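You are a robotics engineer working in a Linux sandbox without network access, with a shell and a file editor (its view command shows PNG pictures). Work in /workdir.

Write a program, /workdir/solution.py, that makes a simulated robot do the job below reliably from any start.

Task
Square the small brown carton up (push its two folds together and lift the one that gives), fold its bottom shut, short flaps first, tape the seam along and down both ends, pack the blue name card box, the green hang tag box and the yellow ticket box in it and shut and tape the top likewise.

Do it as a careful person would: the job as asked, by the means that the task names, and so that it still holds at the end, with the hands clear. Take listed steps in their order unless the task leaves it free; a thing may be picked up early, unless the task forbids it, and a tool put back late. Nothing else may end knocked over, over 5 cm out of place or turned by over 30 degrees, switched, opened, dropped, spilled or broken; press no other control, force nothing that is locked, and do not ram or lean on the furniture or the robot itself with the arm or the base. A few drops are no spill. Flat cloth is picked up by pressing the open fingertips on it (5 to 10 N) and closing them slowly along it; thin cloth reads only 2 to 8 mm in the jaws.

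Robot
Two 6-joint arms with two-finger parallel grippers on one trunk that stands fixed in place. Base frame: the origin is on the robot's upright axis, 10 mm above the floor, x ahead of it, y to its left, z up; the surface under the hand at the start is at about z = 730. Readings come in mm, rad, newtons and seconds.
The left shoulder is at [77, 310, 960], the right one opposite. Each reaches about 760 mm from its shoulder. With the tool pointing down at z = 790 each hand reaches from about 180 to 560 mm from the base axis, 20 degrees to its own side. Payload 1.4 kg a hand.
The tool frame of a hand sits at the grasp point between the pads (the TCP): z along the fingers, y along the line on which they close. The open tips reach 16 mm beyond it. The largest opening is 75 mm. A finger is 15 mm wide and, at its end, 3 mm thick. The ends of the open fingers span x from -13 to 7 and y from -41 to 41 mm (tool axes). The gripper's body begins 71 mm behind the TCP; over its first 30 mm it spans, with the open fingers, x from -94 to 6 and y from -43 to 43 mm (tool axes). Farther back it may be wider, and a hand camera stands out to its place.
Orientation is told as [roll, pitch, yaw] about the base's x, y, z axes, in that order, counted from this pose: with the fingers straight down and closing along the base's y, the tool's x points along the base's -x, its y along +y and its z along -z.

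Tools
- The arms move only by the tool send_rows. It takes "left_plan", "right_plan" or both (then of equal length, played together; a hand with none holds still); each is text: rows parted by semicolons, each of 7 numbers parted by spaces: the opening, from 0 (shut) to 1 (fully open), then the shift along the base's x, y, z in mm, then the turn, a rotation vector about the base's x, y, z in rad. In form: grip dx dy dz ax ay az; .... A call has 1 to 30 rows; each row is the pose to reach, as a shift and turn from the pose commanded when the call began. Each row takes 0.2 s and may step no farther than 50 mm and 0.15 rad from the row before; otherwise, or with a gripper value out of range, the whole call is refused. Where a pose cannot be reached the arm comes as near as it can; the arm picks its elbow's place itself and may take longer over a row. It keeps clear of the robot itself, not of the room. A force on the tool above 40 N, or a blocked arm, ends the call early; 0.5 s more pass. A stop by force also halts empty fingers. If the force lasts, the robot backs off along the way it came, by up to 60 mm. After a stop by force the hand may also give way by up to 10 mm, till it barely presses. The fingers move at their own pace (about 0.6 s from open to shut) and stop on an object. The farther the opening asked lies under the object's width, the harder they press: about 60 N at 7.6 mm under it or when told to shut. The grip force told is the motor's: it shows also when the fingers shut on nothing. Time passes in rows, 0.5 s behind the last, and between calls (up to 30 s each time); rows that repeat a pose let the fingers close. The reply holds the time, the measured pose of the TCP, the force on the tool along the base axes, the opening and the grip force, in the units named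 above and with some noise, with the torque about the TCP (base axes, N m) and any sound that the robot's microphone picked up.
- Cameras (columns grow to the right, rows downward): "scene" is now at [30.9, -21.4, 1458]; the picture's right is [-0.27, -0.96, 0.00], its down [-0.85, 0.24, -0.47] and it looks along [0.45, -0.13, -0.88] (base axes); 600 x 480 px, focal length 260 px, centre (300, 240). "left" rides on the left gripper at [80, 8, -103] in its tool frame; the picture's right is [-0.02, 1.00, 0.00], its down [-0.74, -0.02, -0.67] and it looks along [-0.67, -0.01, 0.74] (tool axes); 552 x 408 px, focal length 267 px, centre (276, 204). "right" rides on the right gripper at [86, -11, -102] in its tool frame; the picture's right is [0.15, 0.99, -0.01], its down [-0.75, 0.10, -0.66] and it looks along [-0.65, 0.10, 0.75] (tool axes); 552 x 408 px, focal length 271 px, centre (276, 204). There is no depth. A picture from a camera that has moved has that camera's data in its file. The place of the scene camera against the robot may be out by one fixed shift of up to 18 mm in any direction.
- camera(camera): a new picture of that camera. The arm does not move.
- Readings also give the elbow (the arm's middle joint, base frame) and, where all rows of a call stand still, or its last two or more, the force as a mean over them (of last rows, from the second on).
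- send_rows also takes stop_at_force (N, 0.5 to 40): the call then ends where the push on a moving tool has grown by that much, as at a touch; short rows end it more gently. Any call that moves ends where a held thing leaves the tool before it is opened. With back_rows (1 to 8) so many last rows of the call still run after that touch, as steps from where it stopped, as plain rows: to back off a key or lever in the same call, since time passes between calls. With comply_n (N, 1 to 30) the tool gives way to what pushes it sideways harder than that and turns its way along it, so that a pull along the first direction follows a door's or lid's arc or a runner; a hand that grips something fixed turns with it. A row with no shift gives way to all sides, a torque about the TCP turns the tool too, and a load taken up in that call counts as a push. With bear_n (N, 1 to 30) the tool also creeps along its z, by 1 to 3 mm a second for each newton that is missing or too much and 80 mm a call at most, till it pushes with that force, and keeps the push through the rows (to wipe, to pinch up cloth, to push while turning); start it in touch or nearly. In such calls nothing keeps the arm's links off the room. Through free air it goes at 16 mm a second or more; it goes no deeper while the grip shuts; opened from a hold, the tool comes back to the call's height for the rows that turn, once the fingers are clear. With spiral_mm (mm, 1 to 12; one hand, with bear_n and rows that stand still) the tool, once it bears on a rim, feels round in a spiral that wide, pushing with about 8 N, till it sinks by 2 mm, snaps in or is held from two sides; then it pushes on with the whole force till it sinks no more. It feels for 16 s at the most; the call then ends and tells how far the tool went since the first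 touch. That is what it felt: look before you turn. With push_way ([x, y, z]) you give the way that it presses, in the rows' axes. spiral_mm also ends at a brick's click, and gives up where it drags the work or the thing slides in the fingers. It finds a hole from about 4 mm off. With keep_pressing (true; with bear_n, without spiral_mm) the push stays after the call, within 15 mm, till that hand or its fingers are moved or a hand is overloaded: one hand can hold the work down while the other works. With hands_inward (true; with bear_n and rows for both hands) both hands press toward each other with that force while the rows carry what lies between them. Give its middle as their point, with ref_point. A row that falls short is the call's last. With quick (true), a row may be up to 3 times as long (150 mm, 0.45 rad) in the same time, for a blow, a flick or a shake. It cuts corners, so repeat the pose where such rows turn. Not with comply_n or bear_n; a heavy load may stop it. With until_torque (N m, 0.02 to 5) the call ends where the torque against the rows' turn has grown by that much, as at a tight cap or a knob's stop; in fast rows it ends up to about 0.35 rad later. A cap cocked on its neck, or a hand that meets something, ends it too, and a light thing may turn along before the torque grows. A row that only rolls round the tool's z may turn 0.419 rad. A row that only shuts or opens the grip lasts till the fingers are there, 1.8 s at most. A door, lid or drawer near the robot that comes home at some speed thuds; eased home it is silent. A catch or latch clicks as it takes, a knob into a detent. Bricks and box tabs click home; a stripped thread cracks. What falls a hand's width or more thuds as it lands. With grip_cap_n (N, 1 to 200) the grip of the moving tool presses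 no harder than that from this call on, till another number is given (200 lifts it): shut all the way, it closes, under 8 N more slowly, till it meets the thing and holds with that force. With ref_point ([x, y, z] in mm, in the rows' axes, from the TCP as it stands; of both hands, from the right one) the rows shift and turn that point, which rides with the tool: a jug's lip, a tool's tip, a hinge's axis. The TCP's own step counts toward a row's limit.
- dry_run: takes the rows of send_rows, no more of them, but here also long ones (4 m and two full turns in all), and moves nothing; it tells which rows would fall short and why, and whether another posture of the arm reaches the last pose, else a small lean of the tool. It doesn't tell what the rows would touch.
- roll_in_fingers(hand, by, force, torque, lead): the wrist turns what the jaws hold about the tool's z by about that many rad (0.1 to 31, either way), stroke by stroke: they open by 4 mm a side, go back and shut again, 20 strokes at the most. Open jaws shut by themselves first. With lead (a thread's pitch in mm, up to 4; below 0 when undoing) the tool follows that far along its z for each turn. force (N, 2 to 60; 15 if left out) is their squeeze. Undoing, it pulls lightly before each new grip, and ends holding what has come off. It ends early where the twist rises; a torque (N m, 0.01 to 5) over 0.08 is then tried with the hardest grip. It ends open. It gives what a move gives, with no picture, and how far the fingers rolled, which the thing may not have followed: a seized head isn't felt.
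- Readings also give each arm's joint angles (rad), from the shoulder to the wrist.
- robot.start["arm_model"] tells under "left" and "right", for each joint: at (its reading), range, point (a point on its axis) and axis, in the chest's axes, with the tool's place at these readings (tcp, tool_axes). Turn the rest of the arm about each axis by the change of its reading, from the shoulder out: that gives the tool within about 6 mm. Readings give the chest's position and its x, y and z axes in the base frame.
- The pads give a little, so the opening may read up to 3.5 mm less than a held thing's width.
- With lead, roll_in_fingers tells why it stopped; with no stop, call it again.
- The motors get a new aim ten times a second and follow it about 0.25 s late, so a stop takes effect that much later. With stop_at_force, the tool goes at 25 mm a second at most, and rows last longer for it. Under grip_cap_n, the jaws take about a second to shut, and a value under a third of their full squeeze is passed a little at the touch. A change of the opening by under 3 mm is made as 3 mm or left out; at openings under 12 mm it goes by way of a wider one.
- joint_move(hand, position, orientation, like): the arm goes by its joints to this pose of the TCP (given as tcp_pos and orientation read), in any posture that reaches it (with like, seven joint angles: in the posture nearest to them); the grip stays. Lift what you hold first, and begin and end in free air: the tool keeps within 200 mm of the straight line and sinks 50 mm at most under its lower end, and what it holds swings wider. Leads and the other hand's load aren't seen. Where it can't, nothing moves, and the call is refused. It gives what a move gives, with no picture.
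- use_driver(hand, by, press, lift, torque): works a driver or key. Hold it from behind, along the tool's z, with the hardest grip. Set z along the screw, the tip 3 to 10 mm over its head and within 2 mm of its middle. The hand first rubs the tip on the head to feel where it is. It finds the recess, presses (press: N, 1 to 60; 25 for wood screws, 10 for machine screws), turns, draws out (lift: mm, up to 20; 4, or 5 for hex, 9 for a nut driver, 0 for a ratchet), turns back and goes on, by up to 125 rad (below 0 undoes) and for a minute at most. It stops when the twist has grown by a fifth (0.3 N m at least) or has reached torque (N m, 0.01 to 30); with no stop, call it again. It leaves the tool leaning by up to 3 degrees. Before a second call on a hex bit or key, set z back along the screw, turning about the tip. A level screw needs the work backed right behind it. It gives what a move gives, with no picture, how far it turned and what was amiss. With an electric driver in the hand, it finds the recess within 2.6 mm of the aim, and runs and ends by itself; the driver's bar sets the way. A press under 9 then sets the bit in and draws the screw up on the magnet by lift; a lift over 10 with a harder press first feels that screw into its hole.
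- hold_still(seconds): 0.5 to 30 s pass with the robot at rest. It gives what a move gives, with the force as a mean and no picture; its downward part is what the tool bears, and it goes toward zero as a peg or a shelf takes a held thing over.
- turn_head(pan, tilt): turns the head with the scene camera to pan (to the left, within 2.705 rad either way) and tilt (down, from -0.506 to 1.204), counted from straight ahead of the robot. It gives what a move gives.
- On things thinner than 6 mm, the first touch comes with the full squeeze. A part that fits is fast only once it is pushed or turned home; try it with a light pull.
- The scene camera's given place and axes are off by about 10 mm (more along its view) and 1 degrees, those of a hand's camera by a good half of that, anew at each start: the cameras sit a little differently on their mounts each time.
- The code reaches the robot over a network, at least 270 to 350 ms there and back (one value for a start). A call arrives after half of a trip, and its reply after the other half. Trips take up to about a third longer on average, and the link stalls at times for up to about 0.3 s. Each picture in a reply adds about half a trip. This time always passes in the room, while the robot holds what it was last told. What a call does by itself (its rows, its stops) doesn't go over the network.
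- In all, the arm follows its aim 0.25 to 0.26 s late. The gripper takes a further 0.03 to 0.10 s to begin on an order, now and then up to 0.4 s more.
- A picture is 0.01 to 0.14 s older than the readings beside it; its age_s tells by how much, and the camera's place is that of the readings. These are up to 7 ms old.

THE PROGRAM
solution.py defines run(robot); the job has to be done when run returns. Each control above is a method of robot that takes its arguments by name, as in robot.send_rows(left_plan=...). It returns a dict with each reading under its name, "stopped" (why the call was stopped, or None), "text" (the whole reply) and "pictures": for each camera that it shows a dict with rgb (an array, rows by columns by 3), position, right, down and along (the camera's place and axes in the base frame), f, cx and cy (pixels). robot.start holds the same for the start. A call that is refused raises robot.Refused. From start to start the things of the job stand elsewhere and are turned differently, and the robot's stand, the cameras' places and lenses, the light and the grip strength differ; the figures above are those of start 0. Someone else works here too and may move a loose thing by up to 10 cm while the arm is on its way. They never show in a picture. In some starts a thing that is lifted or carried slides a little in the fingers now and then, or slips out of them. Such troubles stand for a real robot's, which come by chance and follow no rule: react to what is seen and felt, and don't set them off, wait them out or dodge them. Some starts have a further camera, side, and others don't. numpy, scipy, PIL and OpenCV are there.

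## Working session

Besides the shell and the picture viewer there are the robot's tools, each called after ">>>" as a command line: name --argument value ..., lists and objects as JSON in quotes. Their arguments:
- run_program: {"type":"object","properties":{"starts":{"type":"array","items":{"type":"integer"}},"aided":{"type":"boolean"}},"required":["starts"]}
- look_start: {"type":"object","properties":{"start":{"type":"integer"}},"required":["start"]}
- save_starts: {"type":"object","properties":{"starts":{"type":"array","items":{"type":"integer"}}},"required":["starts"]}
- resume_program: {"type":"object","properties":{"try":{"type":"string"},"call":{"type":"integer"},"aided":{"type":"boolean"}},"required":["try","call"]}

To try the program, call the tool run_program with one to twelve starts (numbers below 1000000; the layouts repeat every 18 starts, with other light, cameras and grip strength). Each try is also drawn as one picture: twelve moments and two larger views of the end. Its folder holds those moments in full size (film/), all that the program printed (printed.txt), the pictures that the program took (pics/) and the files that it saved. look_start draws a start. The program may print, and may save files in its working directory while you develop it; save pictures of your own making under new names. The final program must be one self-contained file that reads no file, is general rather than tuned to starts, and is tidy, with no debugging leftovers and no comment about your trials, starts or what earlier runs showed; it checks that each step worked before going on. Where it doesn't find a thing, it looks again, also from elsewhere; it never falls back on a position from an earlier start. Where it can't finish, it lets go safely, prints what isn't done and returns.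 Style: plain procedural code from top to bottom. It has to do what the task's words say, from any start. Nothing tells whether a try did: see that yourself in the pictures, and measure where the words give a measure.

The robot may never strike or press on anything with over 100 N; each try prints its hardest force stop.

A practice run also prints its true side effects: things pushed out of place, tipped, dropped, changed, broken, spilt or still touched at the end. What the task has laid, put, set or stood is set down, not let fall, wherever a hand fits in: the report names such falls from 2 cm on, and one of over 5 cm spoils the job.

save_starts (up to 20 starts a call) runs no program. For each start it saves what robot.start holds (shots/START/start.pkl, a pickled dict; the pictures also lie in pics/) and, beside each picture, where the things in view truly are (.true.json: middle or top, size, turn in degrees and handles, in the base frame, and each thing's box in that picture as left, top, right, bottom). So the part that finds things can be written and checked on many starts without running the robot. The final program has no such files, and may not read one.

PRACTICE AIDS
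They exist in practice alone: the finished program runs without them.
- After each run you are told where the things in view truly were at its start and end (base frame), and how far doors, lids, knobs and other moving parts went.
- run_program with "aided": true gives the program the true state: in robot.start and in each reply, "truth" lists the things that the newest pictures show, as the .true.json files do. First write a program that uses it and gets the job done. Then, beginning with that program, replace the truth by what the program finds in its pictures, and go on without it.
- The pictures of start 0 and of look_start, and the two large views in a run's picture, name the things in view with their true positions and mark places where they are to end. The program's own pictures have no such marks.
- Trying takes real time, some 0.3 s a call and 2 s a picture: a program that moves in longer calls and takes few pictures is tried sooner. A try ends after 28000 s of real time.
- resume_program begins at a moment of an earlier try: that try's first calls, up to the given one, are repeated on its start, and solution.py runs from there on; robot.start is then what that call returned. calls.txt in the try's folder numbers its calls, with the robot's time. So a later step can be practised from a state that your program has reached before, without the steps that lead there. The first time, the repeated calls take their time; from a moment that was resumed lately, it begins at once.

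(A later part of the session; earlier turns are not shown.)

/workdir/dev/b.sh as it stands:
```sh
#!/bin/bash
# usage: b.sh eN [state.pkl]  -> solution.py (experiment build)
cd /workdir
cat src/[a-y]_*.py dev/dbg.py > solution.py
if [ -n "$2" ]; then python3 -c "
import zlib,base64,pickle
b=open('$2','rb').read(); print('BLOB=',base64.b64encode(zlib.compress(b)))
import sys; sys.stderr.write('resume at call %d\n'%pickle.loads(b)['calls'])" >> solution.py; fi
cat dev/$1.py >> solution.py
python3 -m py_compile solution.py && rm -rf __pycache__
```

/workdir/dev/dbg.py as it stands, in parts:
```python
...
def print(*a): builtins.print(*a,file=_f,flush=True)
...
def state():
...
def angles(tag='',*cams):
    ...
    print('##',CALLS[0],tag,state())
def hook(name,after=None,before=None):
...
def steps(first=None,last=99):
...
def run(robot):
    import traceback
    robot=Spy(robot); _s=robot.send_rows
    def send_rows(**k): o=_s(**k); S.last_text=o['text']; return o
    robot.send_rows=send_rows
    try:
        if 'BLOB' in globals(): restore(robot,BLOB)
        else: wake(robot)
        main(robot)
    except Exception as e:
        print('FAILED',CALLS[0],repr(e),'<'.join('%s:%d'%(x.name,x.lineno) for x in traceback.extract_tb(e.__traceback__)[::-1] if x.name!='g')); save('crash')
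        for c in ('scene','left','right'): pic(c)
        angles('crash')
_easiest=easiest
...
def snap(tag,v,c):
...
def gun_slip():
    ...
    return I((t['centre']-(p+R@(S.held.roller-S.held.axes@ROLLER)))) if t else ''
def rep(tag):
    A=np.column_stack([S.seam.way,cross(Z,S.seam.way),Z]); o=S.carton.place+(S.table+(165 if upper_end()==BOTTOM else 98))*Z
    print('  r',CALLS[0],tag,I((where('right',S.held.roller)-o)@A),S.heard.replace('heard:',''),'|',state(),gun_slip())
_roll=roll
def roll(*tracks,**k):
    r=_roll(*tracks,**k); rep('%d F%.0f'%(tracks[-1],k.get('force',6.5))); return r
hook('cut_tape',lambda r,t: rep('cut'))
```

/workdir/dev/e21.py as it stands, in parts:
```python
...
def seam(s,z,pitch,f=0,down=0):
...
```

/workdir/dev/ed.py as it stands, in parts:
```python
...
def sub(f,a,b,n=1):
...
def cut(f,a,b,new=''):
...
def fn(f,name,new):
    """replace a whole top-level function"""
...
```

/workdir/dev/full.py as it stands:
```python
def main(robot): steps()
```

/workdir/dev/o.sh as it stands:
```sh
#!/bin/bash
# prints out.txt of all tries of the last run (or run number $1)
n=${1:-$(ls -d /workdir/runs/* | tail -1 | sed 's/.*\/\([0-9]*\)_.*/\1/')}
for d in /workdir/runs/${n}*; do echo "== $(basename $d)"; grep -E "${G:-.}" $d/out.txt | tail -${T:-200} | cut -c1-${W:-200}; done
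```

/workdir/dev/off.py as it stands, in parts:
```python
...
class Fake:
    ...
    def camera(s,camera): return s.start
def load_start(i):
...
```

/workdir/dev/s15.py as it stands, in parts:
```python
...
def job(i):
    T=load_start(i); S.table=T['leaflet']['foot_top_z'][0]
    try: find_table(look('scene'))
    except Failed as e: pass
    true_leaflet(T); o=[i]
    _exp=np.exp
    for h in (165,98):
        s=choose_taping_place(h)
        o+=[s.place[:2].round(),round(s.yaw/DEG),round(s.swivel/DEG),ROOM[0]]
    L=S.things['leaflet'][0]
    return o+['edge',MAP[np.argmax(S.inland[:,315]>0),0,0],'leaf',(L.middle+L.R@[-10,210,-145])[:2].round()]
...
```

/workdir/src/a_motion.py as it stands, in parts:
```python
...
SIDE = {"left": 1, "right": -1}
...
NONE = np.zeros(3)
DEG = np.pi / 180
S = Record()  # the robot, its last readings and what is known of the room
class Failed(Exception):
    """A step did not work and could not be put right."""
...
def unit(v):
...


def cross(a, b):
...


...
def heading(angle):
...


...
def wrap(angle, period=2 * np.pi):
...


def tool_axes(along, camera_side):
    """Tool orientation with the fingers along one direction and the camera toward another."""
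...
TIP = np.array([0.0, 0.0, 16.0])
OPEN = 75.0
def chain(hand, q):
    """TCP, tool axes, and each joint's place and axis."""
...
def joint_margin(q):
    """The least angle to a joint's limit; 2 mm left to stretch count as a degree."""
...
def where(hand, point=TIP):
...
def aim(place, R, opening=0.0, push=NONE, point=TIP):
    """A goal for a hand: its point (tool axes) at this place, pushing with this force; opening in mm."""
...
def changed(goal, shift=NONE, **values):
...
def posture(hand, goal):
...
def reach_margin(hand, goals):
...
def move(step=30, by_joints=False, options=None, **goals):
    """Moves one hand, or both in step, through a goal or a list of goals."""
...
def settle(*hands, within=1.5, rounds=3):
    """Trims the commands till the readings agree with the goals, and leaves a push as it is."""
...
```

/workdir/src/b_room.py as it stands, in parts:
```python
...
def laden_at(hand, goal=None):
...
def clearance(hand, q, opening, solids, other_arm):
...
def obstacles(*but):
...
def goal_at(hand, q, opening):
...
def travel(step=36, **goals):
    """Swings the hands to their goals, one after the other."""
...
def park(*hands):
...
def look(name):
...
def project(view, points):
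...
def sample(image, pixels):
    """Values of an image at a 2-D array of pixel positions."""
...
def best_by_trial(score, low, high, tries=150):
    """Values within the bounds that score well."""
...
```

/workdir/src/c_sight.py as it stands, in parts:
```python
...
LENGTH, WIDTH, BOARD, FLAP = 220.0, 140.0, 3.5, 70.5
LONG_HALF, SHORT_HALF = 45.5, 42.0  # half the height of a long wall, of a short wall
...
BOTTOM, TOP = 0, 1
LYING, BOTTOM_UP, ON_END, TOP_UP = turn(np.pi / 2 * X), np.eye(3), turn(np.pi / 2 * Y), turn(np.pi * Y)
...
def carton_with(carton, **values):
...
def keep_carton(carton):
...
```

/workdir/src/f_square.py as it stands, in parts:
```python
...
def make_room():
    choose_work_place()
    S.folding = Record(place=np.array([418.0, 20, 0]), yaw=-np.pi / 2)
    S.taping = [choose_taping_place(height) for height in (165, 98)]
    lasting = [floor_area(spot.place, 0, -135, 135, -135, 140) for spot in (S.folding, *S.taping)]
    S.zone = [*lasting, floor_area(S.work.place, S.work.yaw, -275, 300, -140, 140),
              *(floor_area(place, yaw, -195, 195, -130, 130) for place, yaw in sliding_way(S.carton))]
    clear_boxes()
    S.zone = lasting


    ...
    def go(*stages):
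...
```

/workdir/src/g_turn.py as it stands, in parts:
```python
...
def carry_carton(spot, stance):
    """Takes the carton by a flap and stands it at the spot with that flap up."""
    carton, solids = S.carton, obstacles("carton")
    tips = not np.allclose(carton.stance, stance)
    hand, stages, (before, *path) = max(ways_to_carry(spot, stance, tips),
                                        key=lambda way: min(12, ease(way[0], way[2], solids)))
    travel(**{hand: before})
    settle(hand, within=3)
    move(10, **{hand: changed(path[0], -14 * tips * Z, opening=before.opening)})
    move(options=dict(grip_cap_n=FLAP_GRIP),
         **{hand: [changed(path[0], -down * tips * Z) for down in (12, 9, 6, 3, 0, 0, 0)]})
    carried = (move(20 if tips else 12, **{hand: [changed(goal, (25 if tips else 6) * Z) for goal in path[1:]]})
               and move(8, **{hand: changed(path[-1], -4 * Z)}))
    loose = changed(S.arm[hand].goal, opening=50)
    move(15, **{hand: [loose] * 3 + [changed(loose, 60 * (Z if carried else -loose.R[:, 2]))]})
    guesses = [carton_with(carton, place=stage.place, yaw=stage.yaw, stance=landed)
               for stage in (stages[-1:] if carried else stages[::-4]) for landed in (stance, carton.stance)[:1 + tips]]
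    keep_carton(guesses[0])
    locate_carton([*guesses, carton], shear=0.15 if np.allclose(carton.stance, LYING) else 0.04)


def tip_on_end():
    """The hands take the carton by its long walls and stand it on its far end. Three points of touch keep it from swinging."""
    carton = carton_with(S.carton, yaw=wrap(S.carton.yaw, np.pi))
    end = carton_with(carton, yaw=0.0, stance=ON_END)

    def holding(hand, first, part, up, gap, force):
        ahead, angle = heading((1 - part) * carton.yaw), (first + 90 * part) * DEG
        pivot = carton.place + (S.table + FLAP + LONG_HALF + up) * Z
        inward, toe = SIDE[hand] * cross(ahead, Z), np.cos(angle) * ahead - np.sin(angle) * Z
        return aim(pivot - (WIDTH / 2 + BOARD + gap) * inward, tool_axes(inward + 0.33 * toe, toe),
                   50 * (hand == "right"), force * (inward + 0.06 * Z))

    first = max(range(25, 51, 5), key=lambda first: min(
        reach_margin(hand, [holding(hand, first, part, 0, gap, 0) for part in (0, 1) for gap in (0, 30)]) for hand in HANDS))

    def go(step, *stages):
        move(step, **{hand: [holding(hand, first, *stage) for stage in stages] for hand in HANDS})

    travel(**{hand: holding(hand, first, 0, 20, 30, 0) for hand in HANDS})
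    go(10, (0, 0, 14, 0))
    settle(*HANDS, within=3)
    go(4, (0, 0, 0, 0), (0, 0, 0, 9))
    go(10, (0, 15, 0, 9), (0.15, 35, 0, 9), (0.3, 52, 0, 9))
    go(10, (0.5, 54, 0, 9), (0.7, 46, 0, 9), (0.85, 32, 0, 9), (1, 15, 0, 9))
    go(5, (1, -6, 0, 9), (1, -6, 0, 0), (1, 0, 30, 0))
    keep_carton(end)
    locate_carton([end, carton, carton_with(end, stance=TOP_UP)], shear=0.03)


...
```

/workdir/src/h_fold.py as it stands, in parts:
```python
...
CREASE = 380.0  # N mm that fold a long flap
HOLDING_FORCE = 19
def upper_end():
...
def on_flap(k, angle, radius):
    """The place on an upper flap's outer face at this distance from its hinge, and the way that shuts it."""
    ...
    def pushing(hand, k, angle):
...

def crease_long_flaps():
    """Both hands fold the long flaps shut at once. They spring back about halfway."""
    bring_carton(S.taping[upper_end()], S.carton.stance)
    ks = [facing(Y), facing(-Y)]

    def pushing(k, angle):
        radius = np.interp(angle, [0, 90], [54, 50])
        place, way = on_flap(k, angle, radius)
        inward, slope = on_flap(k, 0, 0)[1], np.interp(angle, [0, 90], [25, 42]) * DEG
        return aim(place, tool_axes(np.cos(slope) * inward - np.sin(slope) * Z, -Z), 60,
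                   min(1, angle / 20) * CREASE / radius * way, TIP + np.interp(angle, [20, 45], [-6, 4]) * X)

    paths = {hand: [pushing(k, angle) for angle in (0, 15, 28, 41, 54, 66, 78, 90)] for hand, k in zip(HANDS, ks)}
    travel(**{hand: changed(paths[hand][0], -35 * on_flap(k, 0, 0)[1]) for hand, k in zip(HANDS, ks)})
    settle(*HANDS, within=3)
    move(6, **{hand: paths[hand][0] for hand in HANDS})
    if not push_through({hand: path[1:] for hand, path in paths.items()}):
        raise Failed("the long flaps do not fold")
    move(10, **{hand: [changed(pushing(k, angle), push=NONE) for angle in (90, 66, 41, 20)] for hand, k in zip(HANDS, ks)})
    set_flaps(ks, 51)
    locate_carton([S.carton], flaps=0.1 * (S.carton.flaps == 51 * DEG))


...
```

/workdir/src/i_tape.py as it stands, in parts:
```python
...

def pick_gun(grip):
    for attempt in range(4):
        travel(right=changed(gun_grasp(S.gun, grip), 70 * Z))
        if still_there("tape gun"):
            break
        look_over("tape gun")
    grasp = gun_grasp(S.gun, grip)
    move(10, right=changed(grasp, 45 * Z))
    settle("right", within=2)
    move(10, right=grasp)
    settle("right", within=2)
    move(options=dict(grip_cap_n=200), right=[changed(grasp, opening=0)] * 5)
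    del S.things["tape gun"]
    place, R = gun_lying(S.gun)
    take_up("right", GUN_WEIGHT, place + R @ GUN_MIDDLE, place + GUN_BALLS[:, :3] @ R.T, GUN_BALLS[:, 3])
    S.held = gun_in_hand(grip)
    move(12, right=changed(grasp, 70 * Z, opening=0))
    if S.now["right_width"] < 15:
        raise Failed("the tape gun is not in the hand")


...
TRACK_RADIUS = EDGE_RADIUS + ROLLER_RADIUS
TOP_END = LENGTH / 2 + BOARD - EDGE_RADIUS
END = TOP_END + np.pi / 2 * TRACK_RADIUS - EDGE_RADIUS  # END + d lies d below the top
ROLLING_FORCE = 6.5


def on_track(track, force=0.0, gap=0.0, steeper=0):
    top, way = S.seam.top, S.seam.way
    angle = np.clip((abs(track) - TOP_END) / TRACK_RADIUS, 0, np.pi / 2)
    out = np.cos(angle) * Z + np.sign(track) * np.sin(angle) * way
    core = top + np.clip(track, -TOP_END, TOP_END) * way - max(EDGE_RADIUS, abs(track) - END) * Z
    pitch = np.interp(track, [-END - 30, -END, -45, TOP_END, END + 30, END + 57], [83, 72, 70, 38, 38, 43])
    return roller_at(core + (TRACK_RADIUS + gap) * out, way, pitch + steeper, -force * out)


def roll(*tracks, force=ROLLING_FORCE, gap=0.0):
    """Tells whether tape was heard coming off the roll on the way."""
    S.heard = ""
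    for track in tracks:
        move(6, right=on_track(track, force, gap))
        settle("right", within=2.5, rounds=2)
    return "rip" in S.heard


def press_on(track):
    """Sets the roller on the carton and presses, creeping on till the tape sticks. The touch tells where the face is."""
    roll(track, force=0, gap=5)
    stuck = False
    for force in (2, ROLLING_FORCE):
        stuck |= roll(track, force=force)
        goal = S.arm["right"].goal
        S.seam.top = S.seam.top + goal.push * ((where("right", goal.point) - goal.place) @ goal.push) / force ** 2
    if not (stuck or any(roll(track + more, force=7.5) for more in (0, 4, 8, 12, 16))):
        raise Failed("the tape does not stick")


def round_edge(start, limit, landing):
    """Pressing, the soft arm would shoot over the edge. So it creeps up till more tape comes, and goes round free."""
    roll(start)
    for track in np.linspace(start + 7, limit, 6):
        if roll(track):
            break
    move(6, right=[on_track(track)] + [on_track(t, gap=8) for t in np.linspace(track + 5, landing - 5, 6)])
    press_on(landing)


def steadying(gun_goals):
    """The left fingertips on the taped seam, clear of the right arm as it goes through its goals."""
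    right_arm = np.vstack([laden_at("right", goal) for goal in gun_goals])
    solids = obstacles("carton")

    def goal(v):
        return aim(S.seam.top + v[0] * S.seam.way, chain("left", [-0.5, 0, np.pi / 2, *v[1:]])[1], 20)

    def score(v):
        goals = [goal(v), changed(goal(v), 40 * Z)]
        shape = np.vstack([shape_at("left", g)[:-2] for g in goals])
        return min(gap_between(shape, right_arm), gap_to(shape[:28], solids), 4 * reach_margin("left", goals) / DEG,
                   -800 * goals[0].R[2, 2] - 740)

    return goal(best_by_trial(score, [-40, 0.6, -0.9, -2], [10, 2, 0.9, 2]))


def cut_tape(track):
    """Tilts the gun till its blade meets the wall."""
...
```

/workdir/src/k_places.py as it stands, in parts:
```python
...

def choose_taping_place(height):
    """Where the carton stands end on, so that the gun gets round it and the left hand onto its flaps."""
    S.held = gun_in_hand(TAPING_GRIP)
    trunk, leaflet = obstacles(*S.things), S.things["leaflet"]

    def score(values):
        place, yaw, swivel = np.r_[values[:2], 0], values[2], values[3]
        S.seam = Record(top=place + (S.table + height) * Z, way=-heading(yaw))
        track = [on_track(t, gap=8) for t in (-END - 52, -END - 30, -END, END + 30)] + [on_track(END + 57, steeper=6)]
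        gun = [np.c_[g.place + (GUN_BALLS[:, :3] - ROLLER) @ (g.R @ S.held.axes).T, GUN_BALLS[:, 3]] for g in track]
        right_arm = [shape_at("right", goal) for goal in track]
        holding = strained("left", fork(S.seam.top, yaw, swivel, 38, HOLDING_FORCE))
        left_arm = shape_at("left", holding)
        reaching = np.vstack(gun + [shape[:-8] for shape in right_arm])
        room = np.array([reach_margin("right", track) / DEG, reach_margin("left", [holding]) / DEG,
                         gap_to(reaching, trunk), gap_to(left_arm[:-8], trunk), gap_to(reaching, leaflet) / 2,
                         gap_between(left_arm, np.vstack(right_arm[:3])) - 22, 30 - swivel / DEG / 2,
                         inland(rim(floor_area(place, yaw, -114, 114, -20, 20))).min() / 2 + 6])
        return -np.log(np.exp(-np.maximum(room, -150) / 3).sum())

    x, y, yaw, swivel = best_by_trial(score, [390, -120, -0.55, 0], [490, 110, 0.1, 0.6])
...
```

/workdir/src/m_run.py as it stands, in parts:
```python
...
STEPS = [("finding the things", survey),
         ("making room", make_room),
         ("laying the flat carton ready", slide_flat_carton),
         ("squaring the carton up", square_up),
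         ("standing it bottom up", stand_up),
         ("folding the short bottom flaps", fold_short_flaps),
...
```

```bash
cd /workdir
python3 - <<'E'
exec(open('/workdir/dev/ed.py').read())
sub('h','''def crease_long_flaps():''','''def creasing(place, inward, angle):
    """The open fingers side by side on a long flap that stands at this angle."""
    slope = np.interp(angle, [0, 90], [25, 42]) * DEG
    return aim(place, tool_axes(np.cos(slope) * inward - np.sin(slope) * Z, -Z), 60,
               point=TIP + np.interp(angle, [20, 45], [-6, 4]) * X)


def crease_long_flaps():''')
cut('h','''        inward, slope = on_flap(k, 0, 0)[1]''','''
    paths = {hand: [pushing(k, angle)''','''        return changed(creasing(place, on_flap(k, 0, 0)[1], angle), push=min(1, angle / 20) * CREASE / radius * way)
''')
cut('g','def tip_on_end','''    def go(step''','''def cradling(hand, spot, first, part, up=0, gap=0, force=0):
    """A hand pressing on a long wall of the carton at this spot, when it has been tipped by a part of a right angle."""
    ahead, angle = heading((1 - part) * wrap(spot.yaw, np.pi)), (first + 90 * part) * DEG
    inward, toe = SIDE[hand] * cross(ahead, Z), np.cos(angle) * ahead - np.sin(angle) * Z
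    return aim(spot.place + (S.table + FLAP + LONG_HALF + up) * Z - (WIDTH / 2 + BOARD + gap) * inward,
               tool_axes(inward + 0.33 * toe, toe), 50 * (hand == "right"), force * (inward + 0.06 * Z))


def tipping_margin(spot, first):
    return min(reach_margin(hand, [cradling(hand, spot, first, part, gap=30) for part in (0, 1)]) for hand in HANDS)


def tip_on_end():
    """The hands take the carton by its long walls and stand it on its far end. Three points of touch keep it from swinging."""
    carton, end = S.carton, carton_with(S.carton, yaw=0.0, stance=ON_END)
    first = max(range(25, 51, 5), key=partial(tipping_margin, carton))

''')
sub('g','holding(hand, first, ','cradling(hand, carton, first, ',0)
sub('g','''               and move(8, **{hand: changed(path[-1], -4 * Z)}))
''','''               and move(8, **{hand: changed(path[-1], -4 * Z)}))
    if not tips:
        settle(hand, within=5)
''')
sub('k','''        room = np.array([reach''','''        folding = [reach_margin(hand, [creasing(S.seam.top + 50 * Z - 108 * inward, inward, 0)])
                   for hand in HANDS for inward in [heading(yaw - SIDE[hand] * np.pi / 2)]]
        tipping = max(tipping_margin(Record(place=place, yaw=yaw), first) for first in (30, 45)) if height > 100 else 1
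        room = np.array([min(folding) / DEG + 3, tipping / DEG + 3, reach''')
sub('k','''        return -np.log(np.exp(-np.maximum(room, -150) / 3).sum())''','''        return -3 * np.log(np.exp(-np.maximum(room, -150) / 3).sum()) - np.linalg.norm((values - USUAL_TAPING) * [0.02, 0.02, 5, 2])''')
sub('k','''def choose_taping_place''','''USUAL_TAPING = np.array([435, 45, -4 * DEG, 0])


def choose_taping_place''')
sub('dev/s15.py',"T=load_start(i); S.table","T=load_start(i)\n    if 'leaflet' not in T: return [i]\n    S.table")
E
python3 dev/s15.py
```

```text
0 [431.  22.] -1 17 [26 13 11 57 34 23 30 99 21 58] [445.  68.] -2 24 [17 60 14 43 27 19 17 99 18 64] edge 215.0 leaf [667.  33.]
1
2 [395.  55.] 6 11 [26 11 10 52 10 17  9 99 24 28] [428.  81.] 0 29 [17 60 13 39 13 10  6 99 15 45] edge 236.0 leaf [562.  19.]
3
4 [415.  32.] 1 18 [26 13 12 54 20 18 19 99 20 57] [443.  67.] -2 29 [18 60 13 43 28 16 16 99 15 72] edge 200.0 leaf [609. -14.]
5
6 [401.  38.] 4 21 [26 15 11 52 14 25 14 99 19 51] [431.  84.] -1 33 [14 60 13 39 20 14 13 99 13 66] edge 200.0 leaf [594.   9.]
7
8 [394. -50.] -5 22 [26 12  7 54 14 12 10 99 19 40] [409. -71.] -23 15 [ 9 60  7 60  6 15  6 99 22 49] edge 203.0 leaf [546. 110.]
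9
10
11
12 [437.  13.] -2 18 [26 13 11 57 38 21 31 99 20 61] [461.  50.] -6 20 [15 60 15 49 43 24 20 99 20 72] edge 212.0 leaf [614. -89.]
13 [433.   6.] -3 5 [26 14 12 50 35 31 41 99 27 63] [463.  45.] -6 12 [16 60 15 53 49 35 25 99 23 78] edge 206.0 leaf [ 611. -136.]
14
15
16
17 [436.   9.] -3 18 [26 13 12 55 38 27 53 99 21 25] [462.  47.] -6 2 [16 60 15 54 45 23 40 99 29 36] edge 287.0 leaf [705. -46.]
16.08063244819641
```

```bash
cd /workdir && python3 - <<'E'
exec(open('/workdir/dev/ed.py').read())
sub('k','''-3 * np.log(np.exp(-np.maximum(room, -150) / 3).sum()) - np.linalg.norm((values - USUAL_TAPING) * [0.02, 0.02, 5, 2])''','''-np.linalg.norm(np.minimum(room - 15, 0)) - np.linalg.norm((values - USUAL_TAPING) * [0.03, 0.03, 8, 6])''')
sub('k','tipping / DEG + 3','tipping / DEG + 9')
E
python3 dev/s15.py
```

```text
0 [431.  31.] -3 0 [25 14 14 52 31 19 31 99 29 58] [442.  60.] -5 19 [14 66 14 44 25 15 16 99 20 63] edge 215.0 leaf [667.  33.]
1
2 [394.  51.] 6 6 [26 15 10 51 11 16  8 99 26 28] [437.  87.] -2 19 [11 66 13 40 21 11  4 99 20 49] edge 236.0 leaf [562.  19.]
3
4 [417.  38.] -2 18 [25 15 15 53 18 19 17 99 20 58] [446.  69.] -3 23 [14 66 14 44 30 14 15 99 18 73] edge 200.0 leaf [609. -14.]
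5
6 [397.  25.] 3 15 [26 19 10 52 16 23 14 99 22 48] [441.  87.] -2 23 [11 66 11 41 28 13 11 99 18 70] edge 200.0 leaf [594.   9.]
7
8 [392. -62.] -8 23 [26 12  7 54 15 13 13 99 18 40] [405. -65.] -23 18 [11 66  8 58  4 14  7 99 21 48] edge 203.0 leaf [546. 110.]
9
10
11
12 [434.  25.] -4 10 [25 14 14 56 33 17 35 99 24 60] [458.  51.] -6 12 [15 66 15 50 41 16 21 99 24 72] edge 212.0 leaf [614. -89.]
13 [438.  16.] -6 1 [20 15 16 50 36 34 42 99 29 66] [451.  46.] -6 8 [15 66 15 51 38 22 30 99 25 72] edge 206.0 leaf [ 611. -136.]
14
15
16
17 [450.   7.] -7 3 [18 15 15 52 47 31 45 99 28 31] [453.  49.] -6 9 [15 66 15 50 37 17 43 99 25 31] edge 287.0 leaf [705. -46.]
16.11721706390381
```

```bash
cd /workdir && cat > dev/e34.py <<'E'
def main(robot): S.taping[1]=choose_taping_place(98); steps()
E
dev/b.sh e34 runs/065_start22/state_14.pkl
```

```text
resume at call 489
```

>>> resume_program --try "065_start22" --call 489 --aided true

```text
start 22: the program ran to its end; ended at 1439 s after 129 calls; force stops 0; side effects: none; picture: runs/066_start22/film.png
truly, at the start (base frame, mm): small brown carton middle [332.0, -135.0, 739.0], turned -93.0 degrees; blue name card box middle [216.0, 116.0, 753.0], turned -56.0 degrees; small brown carton inside top [293.0, -133.0, 810.0], turned -93.0 degrees; green hang tag box middle [467.0, 127.0, 753.0], turned -155.0 degrees; yellow ticket box middle [349.0, 198.0, 753.0], turned 151.0 degrees; small brown carton left bottom flap middle [257.0, -91.0, 745.0], turned to 0.0 degrees (shut 90.0, open 0.0); small brown carton front bottom flap middle [251.0, -131.0, 739.0], turned to 0.0 degrees (shut 90.0, open 0.0); small brown carton left wall middle [334.0, -95.0, 745.0], turned to 2.0 degrees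 (shut 90.0, open 0.0); small brown carton left top flap middle [412.0, -100.0, 745.0], turned to 0.0 degrees (shut 90.0, open 0.0); small brown carton front top flap middle [413.0, -140.0, 739.0], turned to 0.0 degrees (shut 90.0, open 0.0); small brown carton back bottom flap middle [243.0, -270.0, 747.0], turned to 0.0 degrees (shut 90.0, open 0.0); small brown carton back wall middle [324.0, -275.0, 747.0], turned to 178.0 degrees (shut 90.0, open 0.0); small brown carton back top flap middle [405.0, -280.0, 747.0], turned to 0.0 degrees (shut 90.0, open 0.0)
truly, at the end (base frame, mm): small brown carton middle [428.0, 125.0, 784.0], turned -4.0 degrees; blue name card box middle [427.0, 81.0, 760.0], turned -4.0 degrees; small brown carton inside top [422.0, 53.0, 745.0], turned -4.0 degrees; green hang tag box middle [421.0, 18.0, 760.0], turned 177.0 degrees; yellow ticket box middle [424.0, 43.0, 792.0], turned -94.0 degrees; red tape gun middle [329.0, -539.0, 766.0], turned 8.0 degrees
truly, parts that move: small brown carton left bottom flap turns from 90 (shut) to 0 (open) degrees: 0 at the start, 0 to 89.9 on the way, 89.7 at the end; small brown carton front bottom flap turns from 90 (shut) to 0 (open) degrees: 0 at the start, 0 to 90 on the way, 90 at the end; small brown carton left wall turns from 90 (shut) to 0 (open) degrees: 2 at the start, 2 to 87.7 on the way, 87.7 at the end; small brown carton left top flap turns from 90 (shut) to 0 (open) degrees: 0 at the start, -1.3 to 156.4 on the way, 90 at the end; small brown carton front top flap turns from 90 (shut) to 0 (open) degrees: 0 at the start, -18.5 to 90.4 on the way, 90.4 at the end; small brown carton back bottom flap turns from 90 (shut) to 0 (open) degrees: 0 at the start, 0 to 90.2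 on the way, 90 at the end; small brown carton back wall turns from 90 (shut) to 0 (open) degrees: 178 at the start, 92.3 to 178 on the way, 92.3 at the end; small brown carton back top flap turns from 90 (shut) to 0 (open) degrees: 0 at the start, -17.4 to 90.3 on the way, 90.3 at the end
```

```bash
cd /workdir && dev/o.sh
```

```text
== 066_start22
T [436 61] [-4 30]
STEP 14 folding the long top flaps call 489 t 1129.6 cpu 2
CARRY_CARTON 489
SEE 500 TOP_UP [430 50] yaw 175 sh 88 0.50 | C[428 127 784] y-5 t90 ft=-4
## 512 pushed True [-5 9 -6][1 -2 -8] [-2 -5 -3][0 1 -8] C[428 125 784] y-4 t90 bt=90 ft=90 lt=90 rt=90 sh=88
SEE 516 TOP_UP [432 48] yaw 175 sh 88 0.63 | C[428 125 784] y-4 t90
STEP 15 taping the top call 516 t 1208.8 cpu 3
  meas 519 r tape ok 0.61 [322 -538] 19 off [5 -3] 1 t0
  meas 522 r tape ok 0.42 [317 -544] 18 off [-0 -9] -0 t0
GUN 530 (-52, 12, 1) 21.8
## 538 pushed True [-12 7 -4][5 -4 -18] C[428 125 784] y-4 t90 bt=90 ft=90 lt=90 rt=90 sh=88
  r 544 -181 F0 [-134 -0 -62]  | C[428 125 784] y-4 t90 bt=90 ft=90 lt=90 rt=90 sh=88 [-3 4 -8]
  r 546 -181 F0 [-131 -1 -60]  | C[428 125 784] y-4 t90 bt=90 ft=90 lt=90 rt=90 sh=88 [-4 2 -8]
  r 547 -181 F2 [-119 -0 -60]  | C[428 125 784] y-4 t90 bt=90 ft=90 lt=90 rt=90 sh=88 [-3 1 -6]
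  r 548 -181 F6 [-114 0 -60]  rip | C[428 125 784] y-4 t90 bt=90 ft=90 lt=90 rt=90 sh=88 [-0 1 -5]
NOTE 549 roll<roll ['heard: rip, snap, rip']
  r 549 -163 F6 [-114 -1 -43]  rip, snap, rip | C[428 125 784] y-4 t90 bt=90 ft=90 lt=90 rt=90 sh=88 [-1 2 -4]
  r 550 -156 F6 [-115 0 -37]  rip | C[428 125 784] y-4 t90 bt=90 ft=90 lt=90 rt=90 sh=88 [-2 2 -4]
  r 554 -88 F0 [-79 -1 9]  | C[428 125 784] y-4 t90 bt=90 ft=90 lt=90 rt=90 sh=88 [-7 2 -4]
  r 557 -88 F2 [-81 -3 8]  | C[428 125 784] y-4 t90 bt=90 ft=90 lt=90 rt=90 sh=88 [-7 2 -3]
NOTE 558 roll<roll ['heard: snap, rip']
  r 559 -88 F6 [-79 -0 7]  snap, rip | C[428 125 784] y-4 t90 bt=90 ft=90 lt=90 rt=90 sh=88 [-7 3 -2]
  r 563 -41 F6 [-30 -0 7]  rip rip | C[428 125 784] y-4 t90 bt=90 ft=90 lt=90 rt=90 sh=88 [-5 3 -2]
  r 571 75 F6 [88 -1 6]  rip rip, rip rip rip, rip | C[428 125 784] y-4 t90 bt=90 ft=90 lt=90 rt=90 sh=88 [-6 0 -3]
  r 574 81 F6 [93 -1 6]  | C[428 125 784] y-4 t90 bt=90 ft=90 lt=90 rt=90 sh=88 [-6 0 -2]
  r 575 88 F6 [101 -1 6]  rip | C[428 125 784] y-4 t90 bt=90 ft=90 lt=90 rt=90 sh=88 [-6 -0 -3]
  r 579 161 F0 [145 1 -42]  | C[428 125 784] y-4 t90 bt=90 ft=90 lt=90 rt=90 sh=88 [-5 -2 -5]
  r 582 161 F2 [133 2 -35]  | C[428 125 784] y-4 t90 bt=90 ft=90 lt=90 rt=90 sh=88 [-5 -1 -4]
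  r 585 161 F6 [128 -0 -31]  rip | C[428 125 784] y-4 t90 bt=90 ft=90 lt=90 rt=90 sh=88 [-9 -1 -5]
NOTE 589 roll<roll ['heard: snap, rip']
  r 591 186 F6 [127 -1 -60]  rip snap, rip rip | C[428 125 784] y-4 t90 bt=90 ft=90 lt=90 rt=90 sh=88 [-9 -1 -5]
NOTE 593 cut_tape<tape_seam ['heard: snap']
  r 594 cut [155 11 -69]  snap | C[428 125 784] y-4 t90 bt=90 ft=90 lt=90 rt=90 sh=88 [-5 -1 -6]
SEE 603 TOP_UP [430 49] yaw 175 sh 90 0.65 | C[428 125 784] y-4 t90
STEP 16 putting the tape gun back call 603 t 1406.9 cpu 9
  meas 605 r tape ok 0.62 [322 -540] 19 off [5 -3] 1 t0
  meas 607 r tape ok 0.51 [324 -543] 17 off [7 -6] -1 t0
GUN 613 (-72, 10, -1) 21.8
DONE call 618 t 1438.9
```

```bash
cd /workdir && ls runs/066_start22 runs/066_start22/film; python3 -c "
import cv2; im=cv2.imread('runs/066_start22/film.png'); print(im.shape); h=im.shape[0]; cv2.imwrite('dev/m1.png',im[int(h*0.52):])"
```

```text
runs/066_start22:
calls.txt
film
film.png
out.txt
pics
printed.txt
see_500_c.png
see_516_c.png
see_603_c.png
solution.py
state_14.pkl
state_15.pkl
state_16.pkl
state_17.pkl
state_gun15.pkl
state_gun16.pkl
state_held15.pkl

runs/066_start22/film:
00_1008s.png
01_1061s.png
02_1122s.png
03_1130s.png
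04_1163s.png
05_1192s.png
06_1210s.png
07_1256s.png
08_1323s.png
09_1395s.png
10_1407s.png
11_1439s.png
(1000, 1280, 3)
```

View /workdir/dev/m1.png

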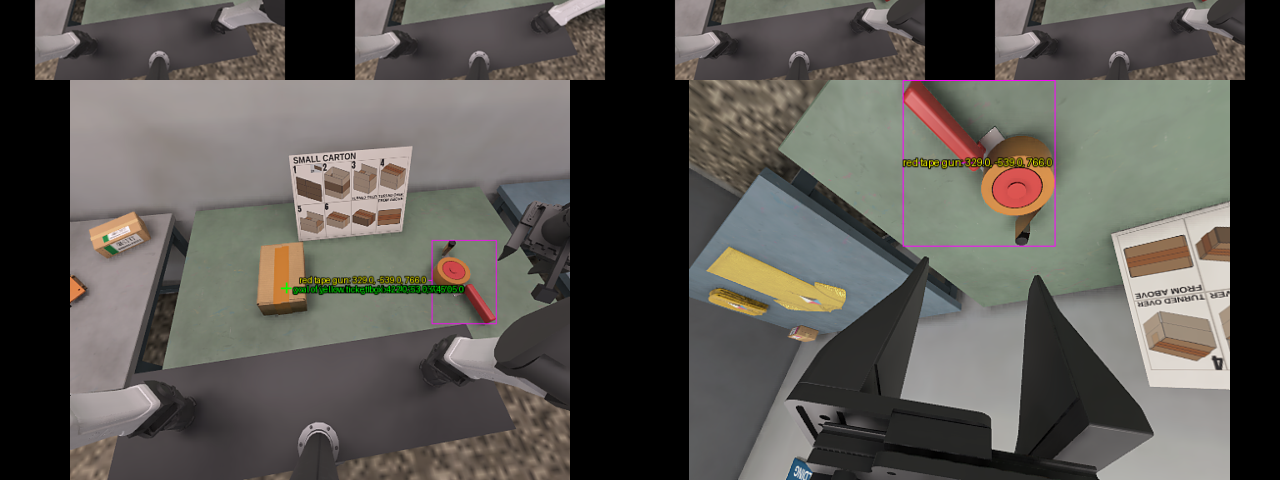

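```bash
cd /workdir && cat > dev/e35.py <<'E'
def ends():
    c=S.carton; u=heading(wrap(c.yaw,np.pi)); h=165 if upper_end()==BOTTOM else 98; ims=[]
    for sgn in (1,-1):
        t=c.place+sgn*113*u+(S.table+h-20)*Z; solids=obstacles(); oa=laden_at('right')
        def goal(v): 
            R=chain('left',[-0.5,0,np.pi/2,*v[:3]])[1]; d=unit(R@S.camera['left'].axes@[v[3],v[4],1]); return aim(t-v[5]*d,R,OPEN,point=S.camera['left'].place),d
        def score(v):
            g,d=goal(v); q=posture('left',g); return min(0,joint_margin(q)-0.1)*10+min(0,clearance('left',q,OPEN,solids,oa)-25)/10-sgn*d@u+min(0,-d[2]-0.5)*2
        v=best_by_trial(score,[0,-1.4,-2,-.8,-.6,130],[2.6,1.4,2,.8,-.1,260]); g,d=goal(v); print(d,score(v))
        travel(left=goal_at('left',posture('left',g),OPEN)); w=look('left'); side=cross(Z,u)
        for o,a,n in ((t+20*Z-sgn*125*u,sgn*u,125),(t+20*Z,-Z,100)):
            A,B=np.meshgrid(np.arange(0,n,.4),np.arange(-60,60,.4)); im=sample(w.rgb,project(w,o+A[...,None]*a+B[...,None]*side)); ims.append(im*170/np.percentile(im,95))
    cv2.imwrite('ends_%d.png'%CALLS[0],np.clip(np.hstack([ims[1][:,::-1],ims[0][:,::-1],ims[2],ims[3]]),0,255).astype(np.uint8)[...,::-1]); park('left')
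def main(robot): ends()
E
dev/b.sh e35 runs/066_start22/state_17.pkl
```

```text
resume at call 618
```

>>> resume_program --try "066_start22" --call 618 --aided true

```text
start 22: the program ran to its end; ended at 1461 s after 7 calls; force stops 0; side effects: none; picture: runs/067_start22/film.png
truly, at the start (base frame, mm): small brown carton middle [332.0, -135.0, 739.0], turned -93.0 degrees; blue name card box middle [216.0, 116.0, 753.0], turned -56.0 degrees; small brown carton inside top [293.0, -133.0, 810.0], turned -93.0 degrees; green hang tag box middle [467.0, 127.0, 753.0], turned -155.0 degrees; yellow ticket box middle [349.0, 198.0, 753.0], turned 151.0 degrees; small brown carton left bottom flap middle [257.0, -91.0, 745.0], turned to 0.0 degrees (shut 90.0, open 0.0); small brown carton front bottom flap middle [251.0, -131.0, 739.0], turned to 0.0 degrees (shut 90.0, open 0.0); small brown carton left wall middle [334.0, -95.0, 745.0], turned to 2.0 degrees (shut 90.0, open 0.0); small brown carton left top flap middle [412.0, -100.0, 745.0], turned to 0.0 degrees (shut 90.0, open 0.0); small brown carton front top flap middle [413.0, -140.0, 739.0], turned to 0.0 degrees (shut 90.0, open 0.0); small brown carton back bottom flap middle [243.0, -270.0, 747.0], turned to 0.0 degrees (shut 90.0, open 0.0); small brown carton back wall middle [324.0, -275.0, 747.0], turned to 178.0 degrees (shut 90.0, open 0.0); small brown carton back top flap middle [405.0, -280.0, 747.0], turned to 0.0 degrees (shut 90.0, open 0.0)
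truly, at the end (base frame, mm): small brown carton middle [428.0, 125.0, 784.0], turned -4.0 degrees; red tape gun middle [329.0, -539.0, 766.0], turned 8.0 degrees
truly, parts that move: small brown carton left bottom flap turns from 90 (shut) to 0 (open) degrees: 0 at the start, 0 to 0 on the way, 0 at the end; small brown carton front bottom flap turns from 90 (shut) to 0 (open) degrees: 0 at the start, 0 to 0 on the way, 0 at the end; small brown carton left wall turns from 90 (shut) to 0 (open) degrees: 2 at the start, 2 to 87.7 on the way, 87.7 at the end; small brown carton left top flap turns from 90 (shut) to 0 (open) degrees: 0 at the start, 0 to 90 on the way, 90 at the end; small brown carton front top flap turns from 90 (shut) to 0 (open) degrees: 0 at the start, -6.3 to 90.4 on the way, 90.4 at the end; small brown carton back bottom flap turns from 90 (shut) to 0 (open) degrees: 0 at the start, 0 to 0 on the way, 0 at the end; small brown carton back wall turns from 90 (shut) to 0 (open) degrees: 178 at the start, 92.3 to 178 on the way, 92.3 at the end; small brown carton back top flap turns from 90 (shut) to 0 (open) degrees: 0 at the start, -4.5 to 90.3 on the way, 90.3 at the end
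```

```bash
cd /workdir && dev/o.sh; cp runs/067*/ends_*.png dev/m1.png
```

```text
== 067_start22
[-0.56 -0.45 -0.7 ] 0.5192725430772338
[ 0.86 -0.06 -0.5 ] 0.8656025317622766
```

View /workdir/dev/m1.png

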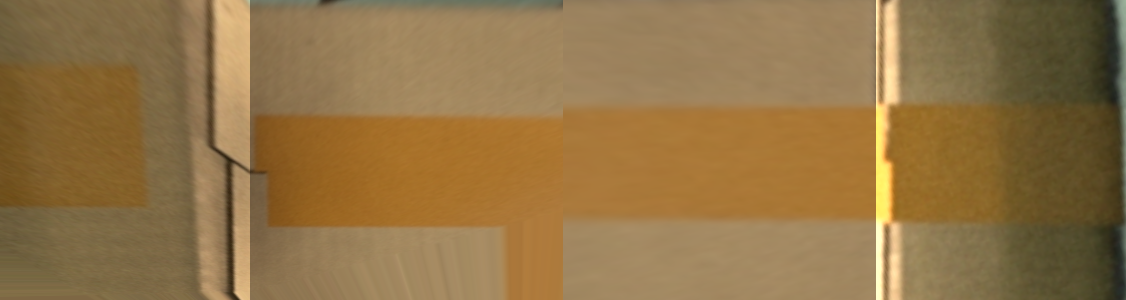

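```bash
cd /workdir
python3 - <<'E'
exec(open('/workdir/dev/ed.py').read())
sub('i','ROLLING_FORCE = 6.5\n','ROLLING_FORCE = 6.5\nROLLER_GIVE = 0.8  # mm for each N by which the pressed roller reads deeper than it is\nSEAM_HEIGHT = 165, 98  # over the table, with the bottom up and with the top up\n')
sub('i','(TRACK_RADIUS + gap) * out','(TRACK_RADIUS + gap - ROLLER_GIVE * force) * out')
cut('i','def roll(','def steadying','''def roll(*tracks, force=ROLLING_FORCE, gap=0.0):
    """Gives what was heard on the way: tape rips off the roll as it is laid, and snaps where a strip ends."""
    S.heard = ""
    for track in tracks:
        move(6, right=on_track(track, force, gap))
        settle("right", within=2.5, rounds=2)
    check_gun()
    return S.heard


def press_on(track):
    """Sets the roller on the carton and gives what was heard. The touch tells where the face is."""
    heard = roll(track, force=0, gap=5)
    for force in (2, ROLLING_FORCE):
        heard += roll(track, force=force)
        goal = S.arm["right"].goal
        S.seam.top = S.seam.top + goal.push * ((where("right", goal.point) - goal.place) @ goal.push) / force ** 2
    return heard


def hop(start, end):
    """Pressing, the soft arm would shoot over an edge. So the roller goes round it free."""
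    S.heard = ""
    tracks = np.linspace(start, end, 2 + int(abs(end - start) / 8))[1:]
    move(6, right=[on_track(start)] + [on_track(track, gap=8) for track in tracks])
    return S.heard


def land(start, end):
    """Takes the strip round an edge, and tells whether it goes on there unbroken."""
    heard = hop(start, end) + press_on(end)
    for more in (0, 3, 6, 9):
        if "rip" not in heard:
            heard += roll(end + more, force=ROLLING_FORCE + 1)
    return "rip" in heard and "snap" not in heard


def roller_depth():
    return S.seam.top[2] - where("right", S.held.roller)[2]


def up_far_end(force):
    """Begins a strip halfway down the far end, and creeps up till it is heard to lie to the edge. Gives the track there."""
    heard, begun, rips = press_on(-END - 54), None, 0
    for track in -END - np.arange(50, 9, -3.5):
        heard += roll(track, force=force)
        if "snap" in heard or "rip" in heard and begun is None:
            begun, rips = roller_depth(), 0
        rips += heard.split("snap")[-1].count("rip")
        if "rip" in heard and roller_depth() < 35 and (rips > 2 or begun - roller_depth() > 15):
            break
        heard = ""
    return track


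def creep(tracks):
    """Rolls on till more tape is heard to be laid, and gives the track there."""
    return next((track for track in tracks if "rip" in roll(track)), tracks[-1])


''')
fn('i','tape_seam','''def tape_far_end():
    travel(22, right=on_track(-TOP_END - 5, gap=35, steeper=-6))
    roll(-END, -END - 54, force=0, gap=10)
    for force in ROLLING_FORCE + np.array([0, 0.8, 1.5]):
        if land(up_far_end(force), -90):
            return
        hop(-90, -END - 54)
    raise Failed("the tape does not stick on the far end")


def tape_top(*tracks):
    for force in ROLLING_FORCE + np.array([0, 1.5, 3]):
        heard = roll(*tracks[1:], force=force)
        if "rip" in heard and "snap" not in heard:
            return
        hop(tracks[-1], tracks[0])
        press_on(tracks[0])
    raise Failed("the tape does not stick on the seam")


def tape_near_end():
    for attempt in range(3):
        if land(creep(np.arange(87, 108, 3.5)), END + 29):
            roll(END + 34)
            return cut_tape(creep(END + np.arange(39, 58, 3.5)))
        hop(END + 29, 70)
        press_on(70)
        roll(86)
    raise Failed("the tape does not stick on the near end")


def tape_seam():
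    """Rolls the gun up the far end, along the seam and down the near end, while the left hand holds the flaps."""
    holding, way = changed(S.arm["left"].goal, push=NONE), -heading(wrap(S.carton.yaw, np.pi))
    S.seam = Record(top=S.carton.place + (S.table + SEAM_HEIGHT[upper_end()] - 1) * Z, way=way)
    tape_far_end()
    tape_top(-90, -62, -41)
    move(12, left=[holding, changed(holding, 20 * Z + 10 * way), changed(holding, 35 * Z + 20 * way + 150 * cross(way, Z))])
    park("left")
    tape_top(-41, -10, 20, 50, 72)
    steady = steadying([on_track(track) for track in np.linspace(72, END + 57, 4)])
    travel(left=changed(steady, 40 * Z))
    settle("left", within=3)
    move(6, left=[steady, changed(steady, push=-HOLDING_FORCE * Z)])
    roll(82)
    tape_near_end()
    move(15, right=on_track(END - 8, gap=50, steeper=20))
    move(12, left=[steady, changed(steady, 60 * Z)])
    park("left")
    keep_carton(carton_with(S.carton, taped=(*S.carton.taped, upper_end()), shear=np.pi / 2))
''')
sub('i','''    if S.now["right_width"] < 15:
        raise Failed("the tape gun is not in the hand")
''','''    check_gun()
''')
sub('i','def pick_gun','''def check_gun():
    if S.now["right_width"] < 15:
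        raise Failed("the tape gun is not in the hand")


def pick_gun''')
sub('f','(165, 98)','SEAM_HEIGHT')
s=open('dev/e35.py').read().split('def main')[0]
open('dev/dbg.py','a').write(s)
cut('dev/dbg.py','def rep(tag)','def ends','''LINE=[]
def rep(tag):
    A=np.column_stack([S.seam.way,cross(Z,S.seam.way),Z]); o=S.carton.place+(S.table+SEAM_HEIGHT[upper_end()])*Z
    LINE.append(tag+','.join('%.0f'%x for x in ((where('right',S.held.roller)-o)@A)[::2])+S.heard.replace('heard: ','').replace(', ','').replace('rip','R').replace('snap','S'))
def flush(tag): print('  '+tag,CALLS[0],' '.join(LINE),'|',state(),gun_slip()); LINE.clear()
hook('roll',lambda r,*t,**k: k.get('force',6)>0 and rep('f' if k.get('force',6)<3 else ''))
hook('cut_tape',lambda r,t: flush('cut'))
hook('land',lambda r,*a: flush('land %s'%r)); hook('tape_top',lambda r,*a: flush('top'))
hook('shut_and_tape',lambda r: S.robot.truth and ends()); STEPS=[(n,globals().get(getattr(f,'__name__',''),f)) for n,f in STEPS]
''')
sub('dev/dbg.py',"        angles('crash')","        angles('crash '+' '.join(LINE))")
E
dev/b.sh full
```

```text
(no output)
```

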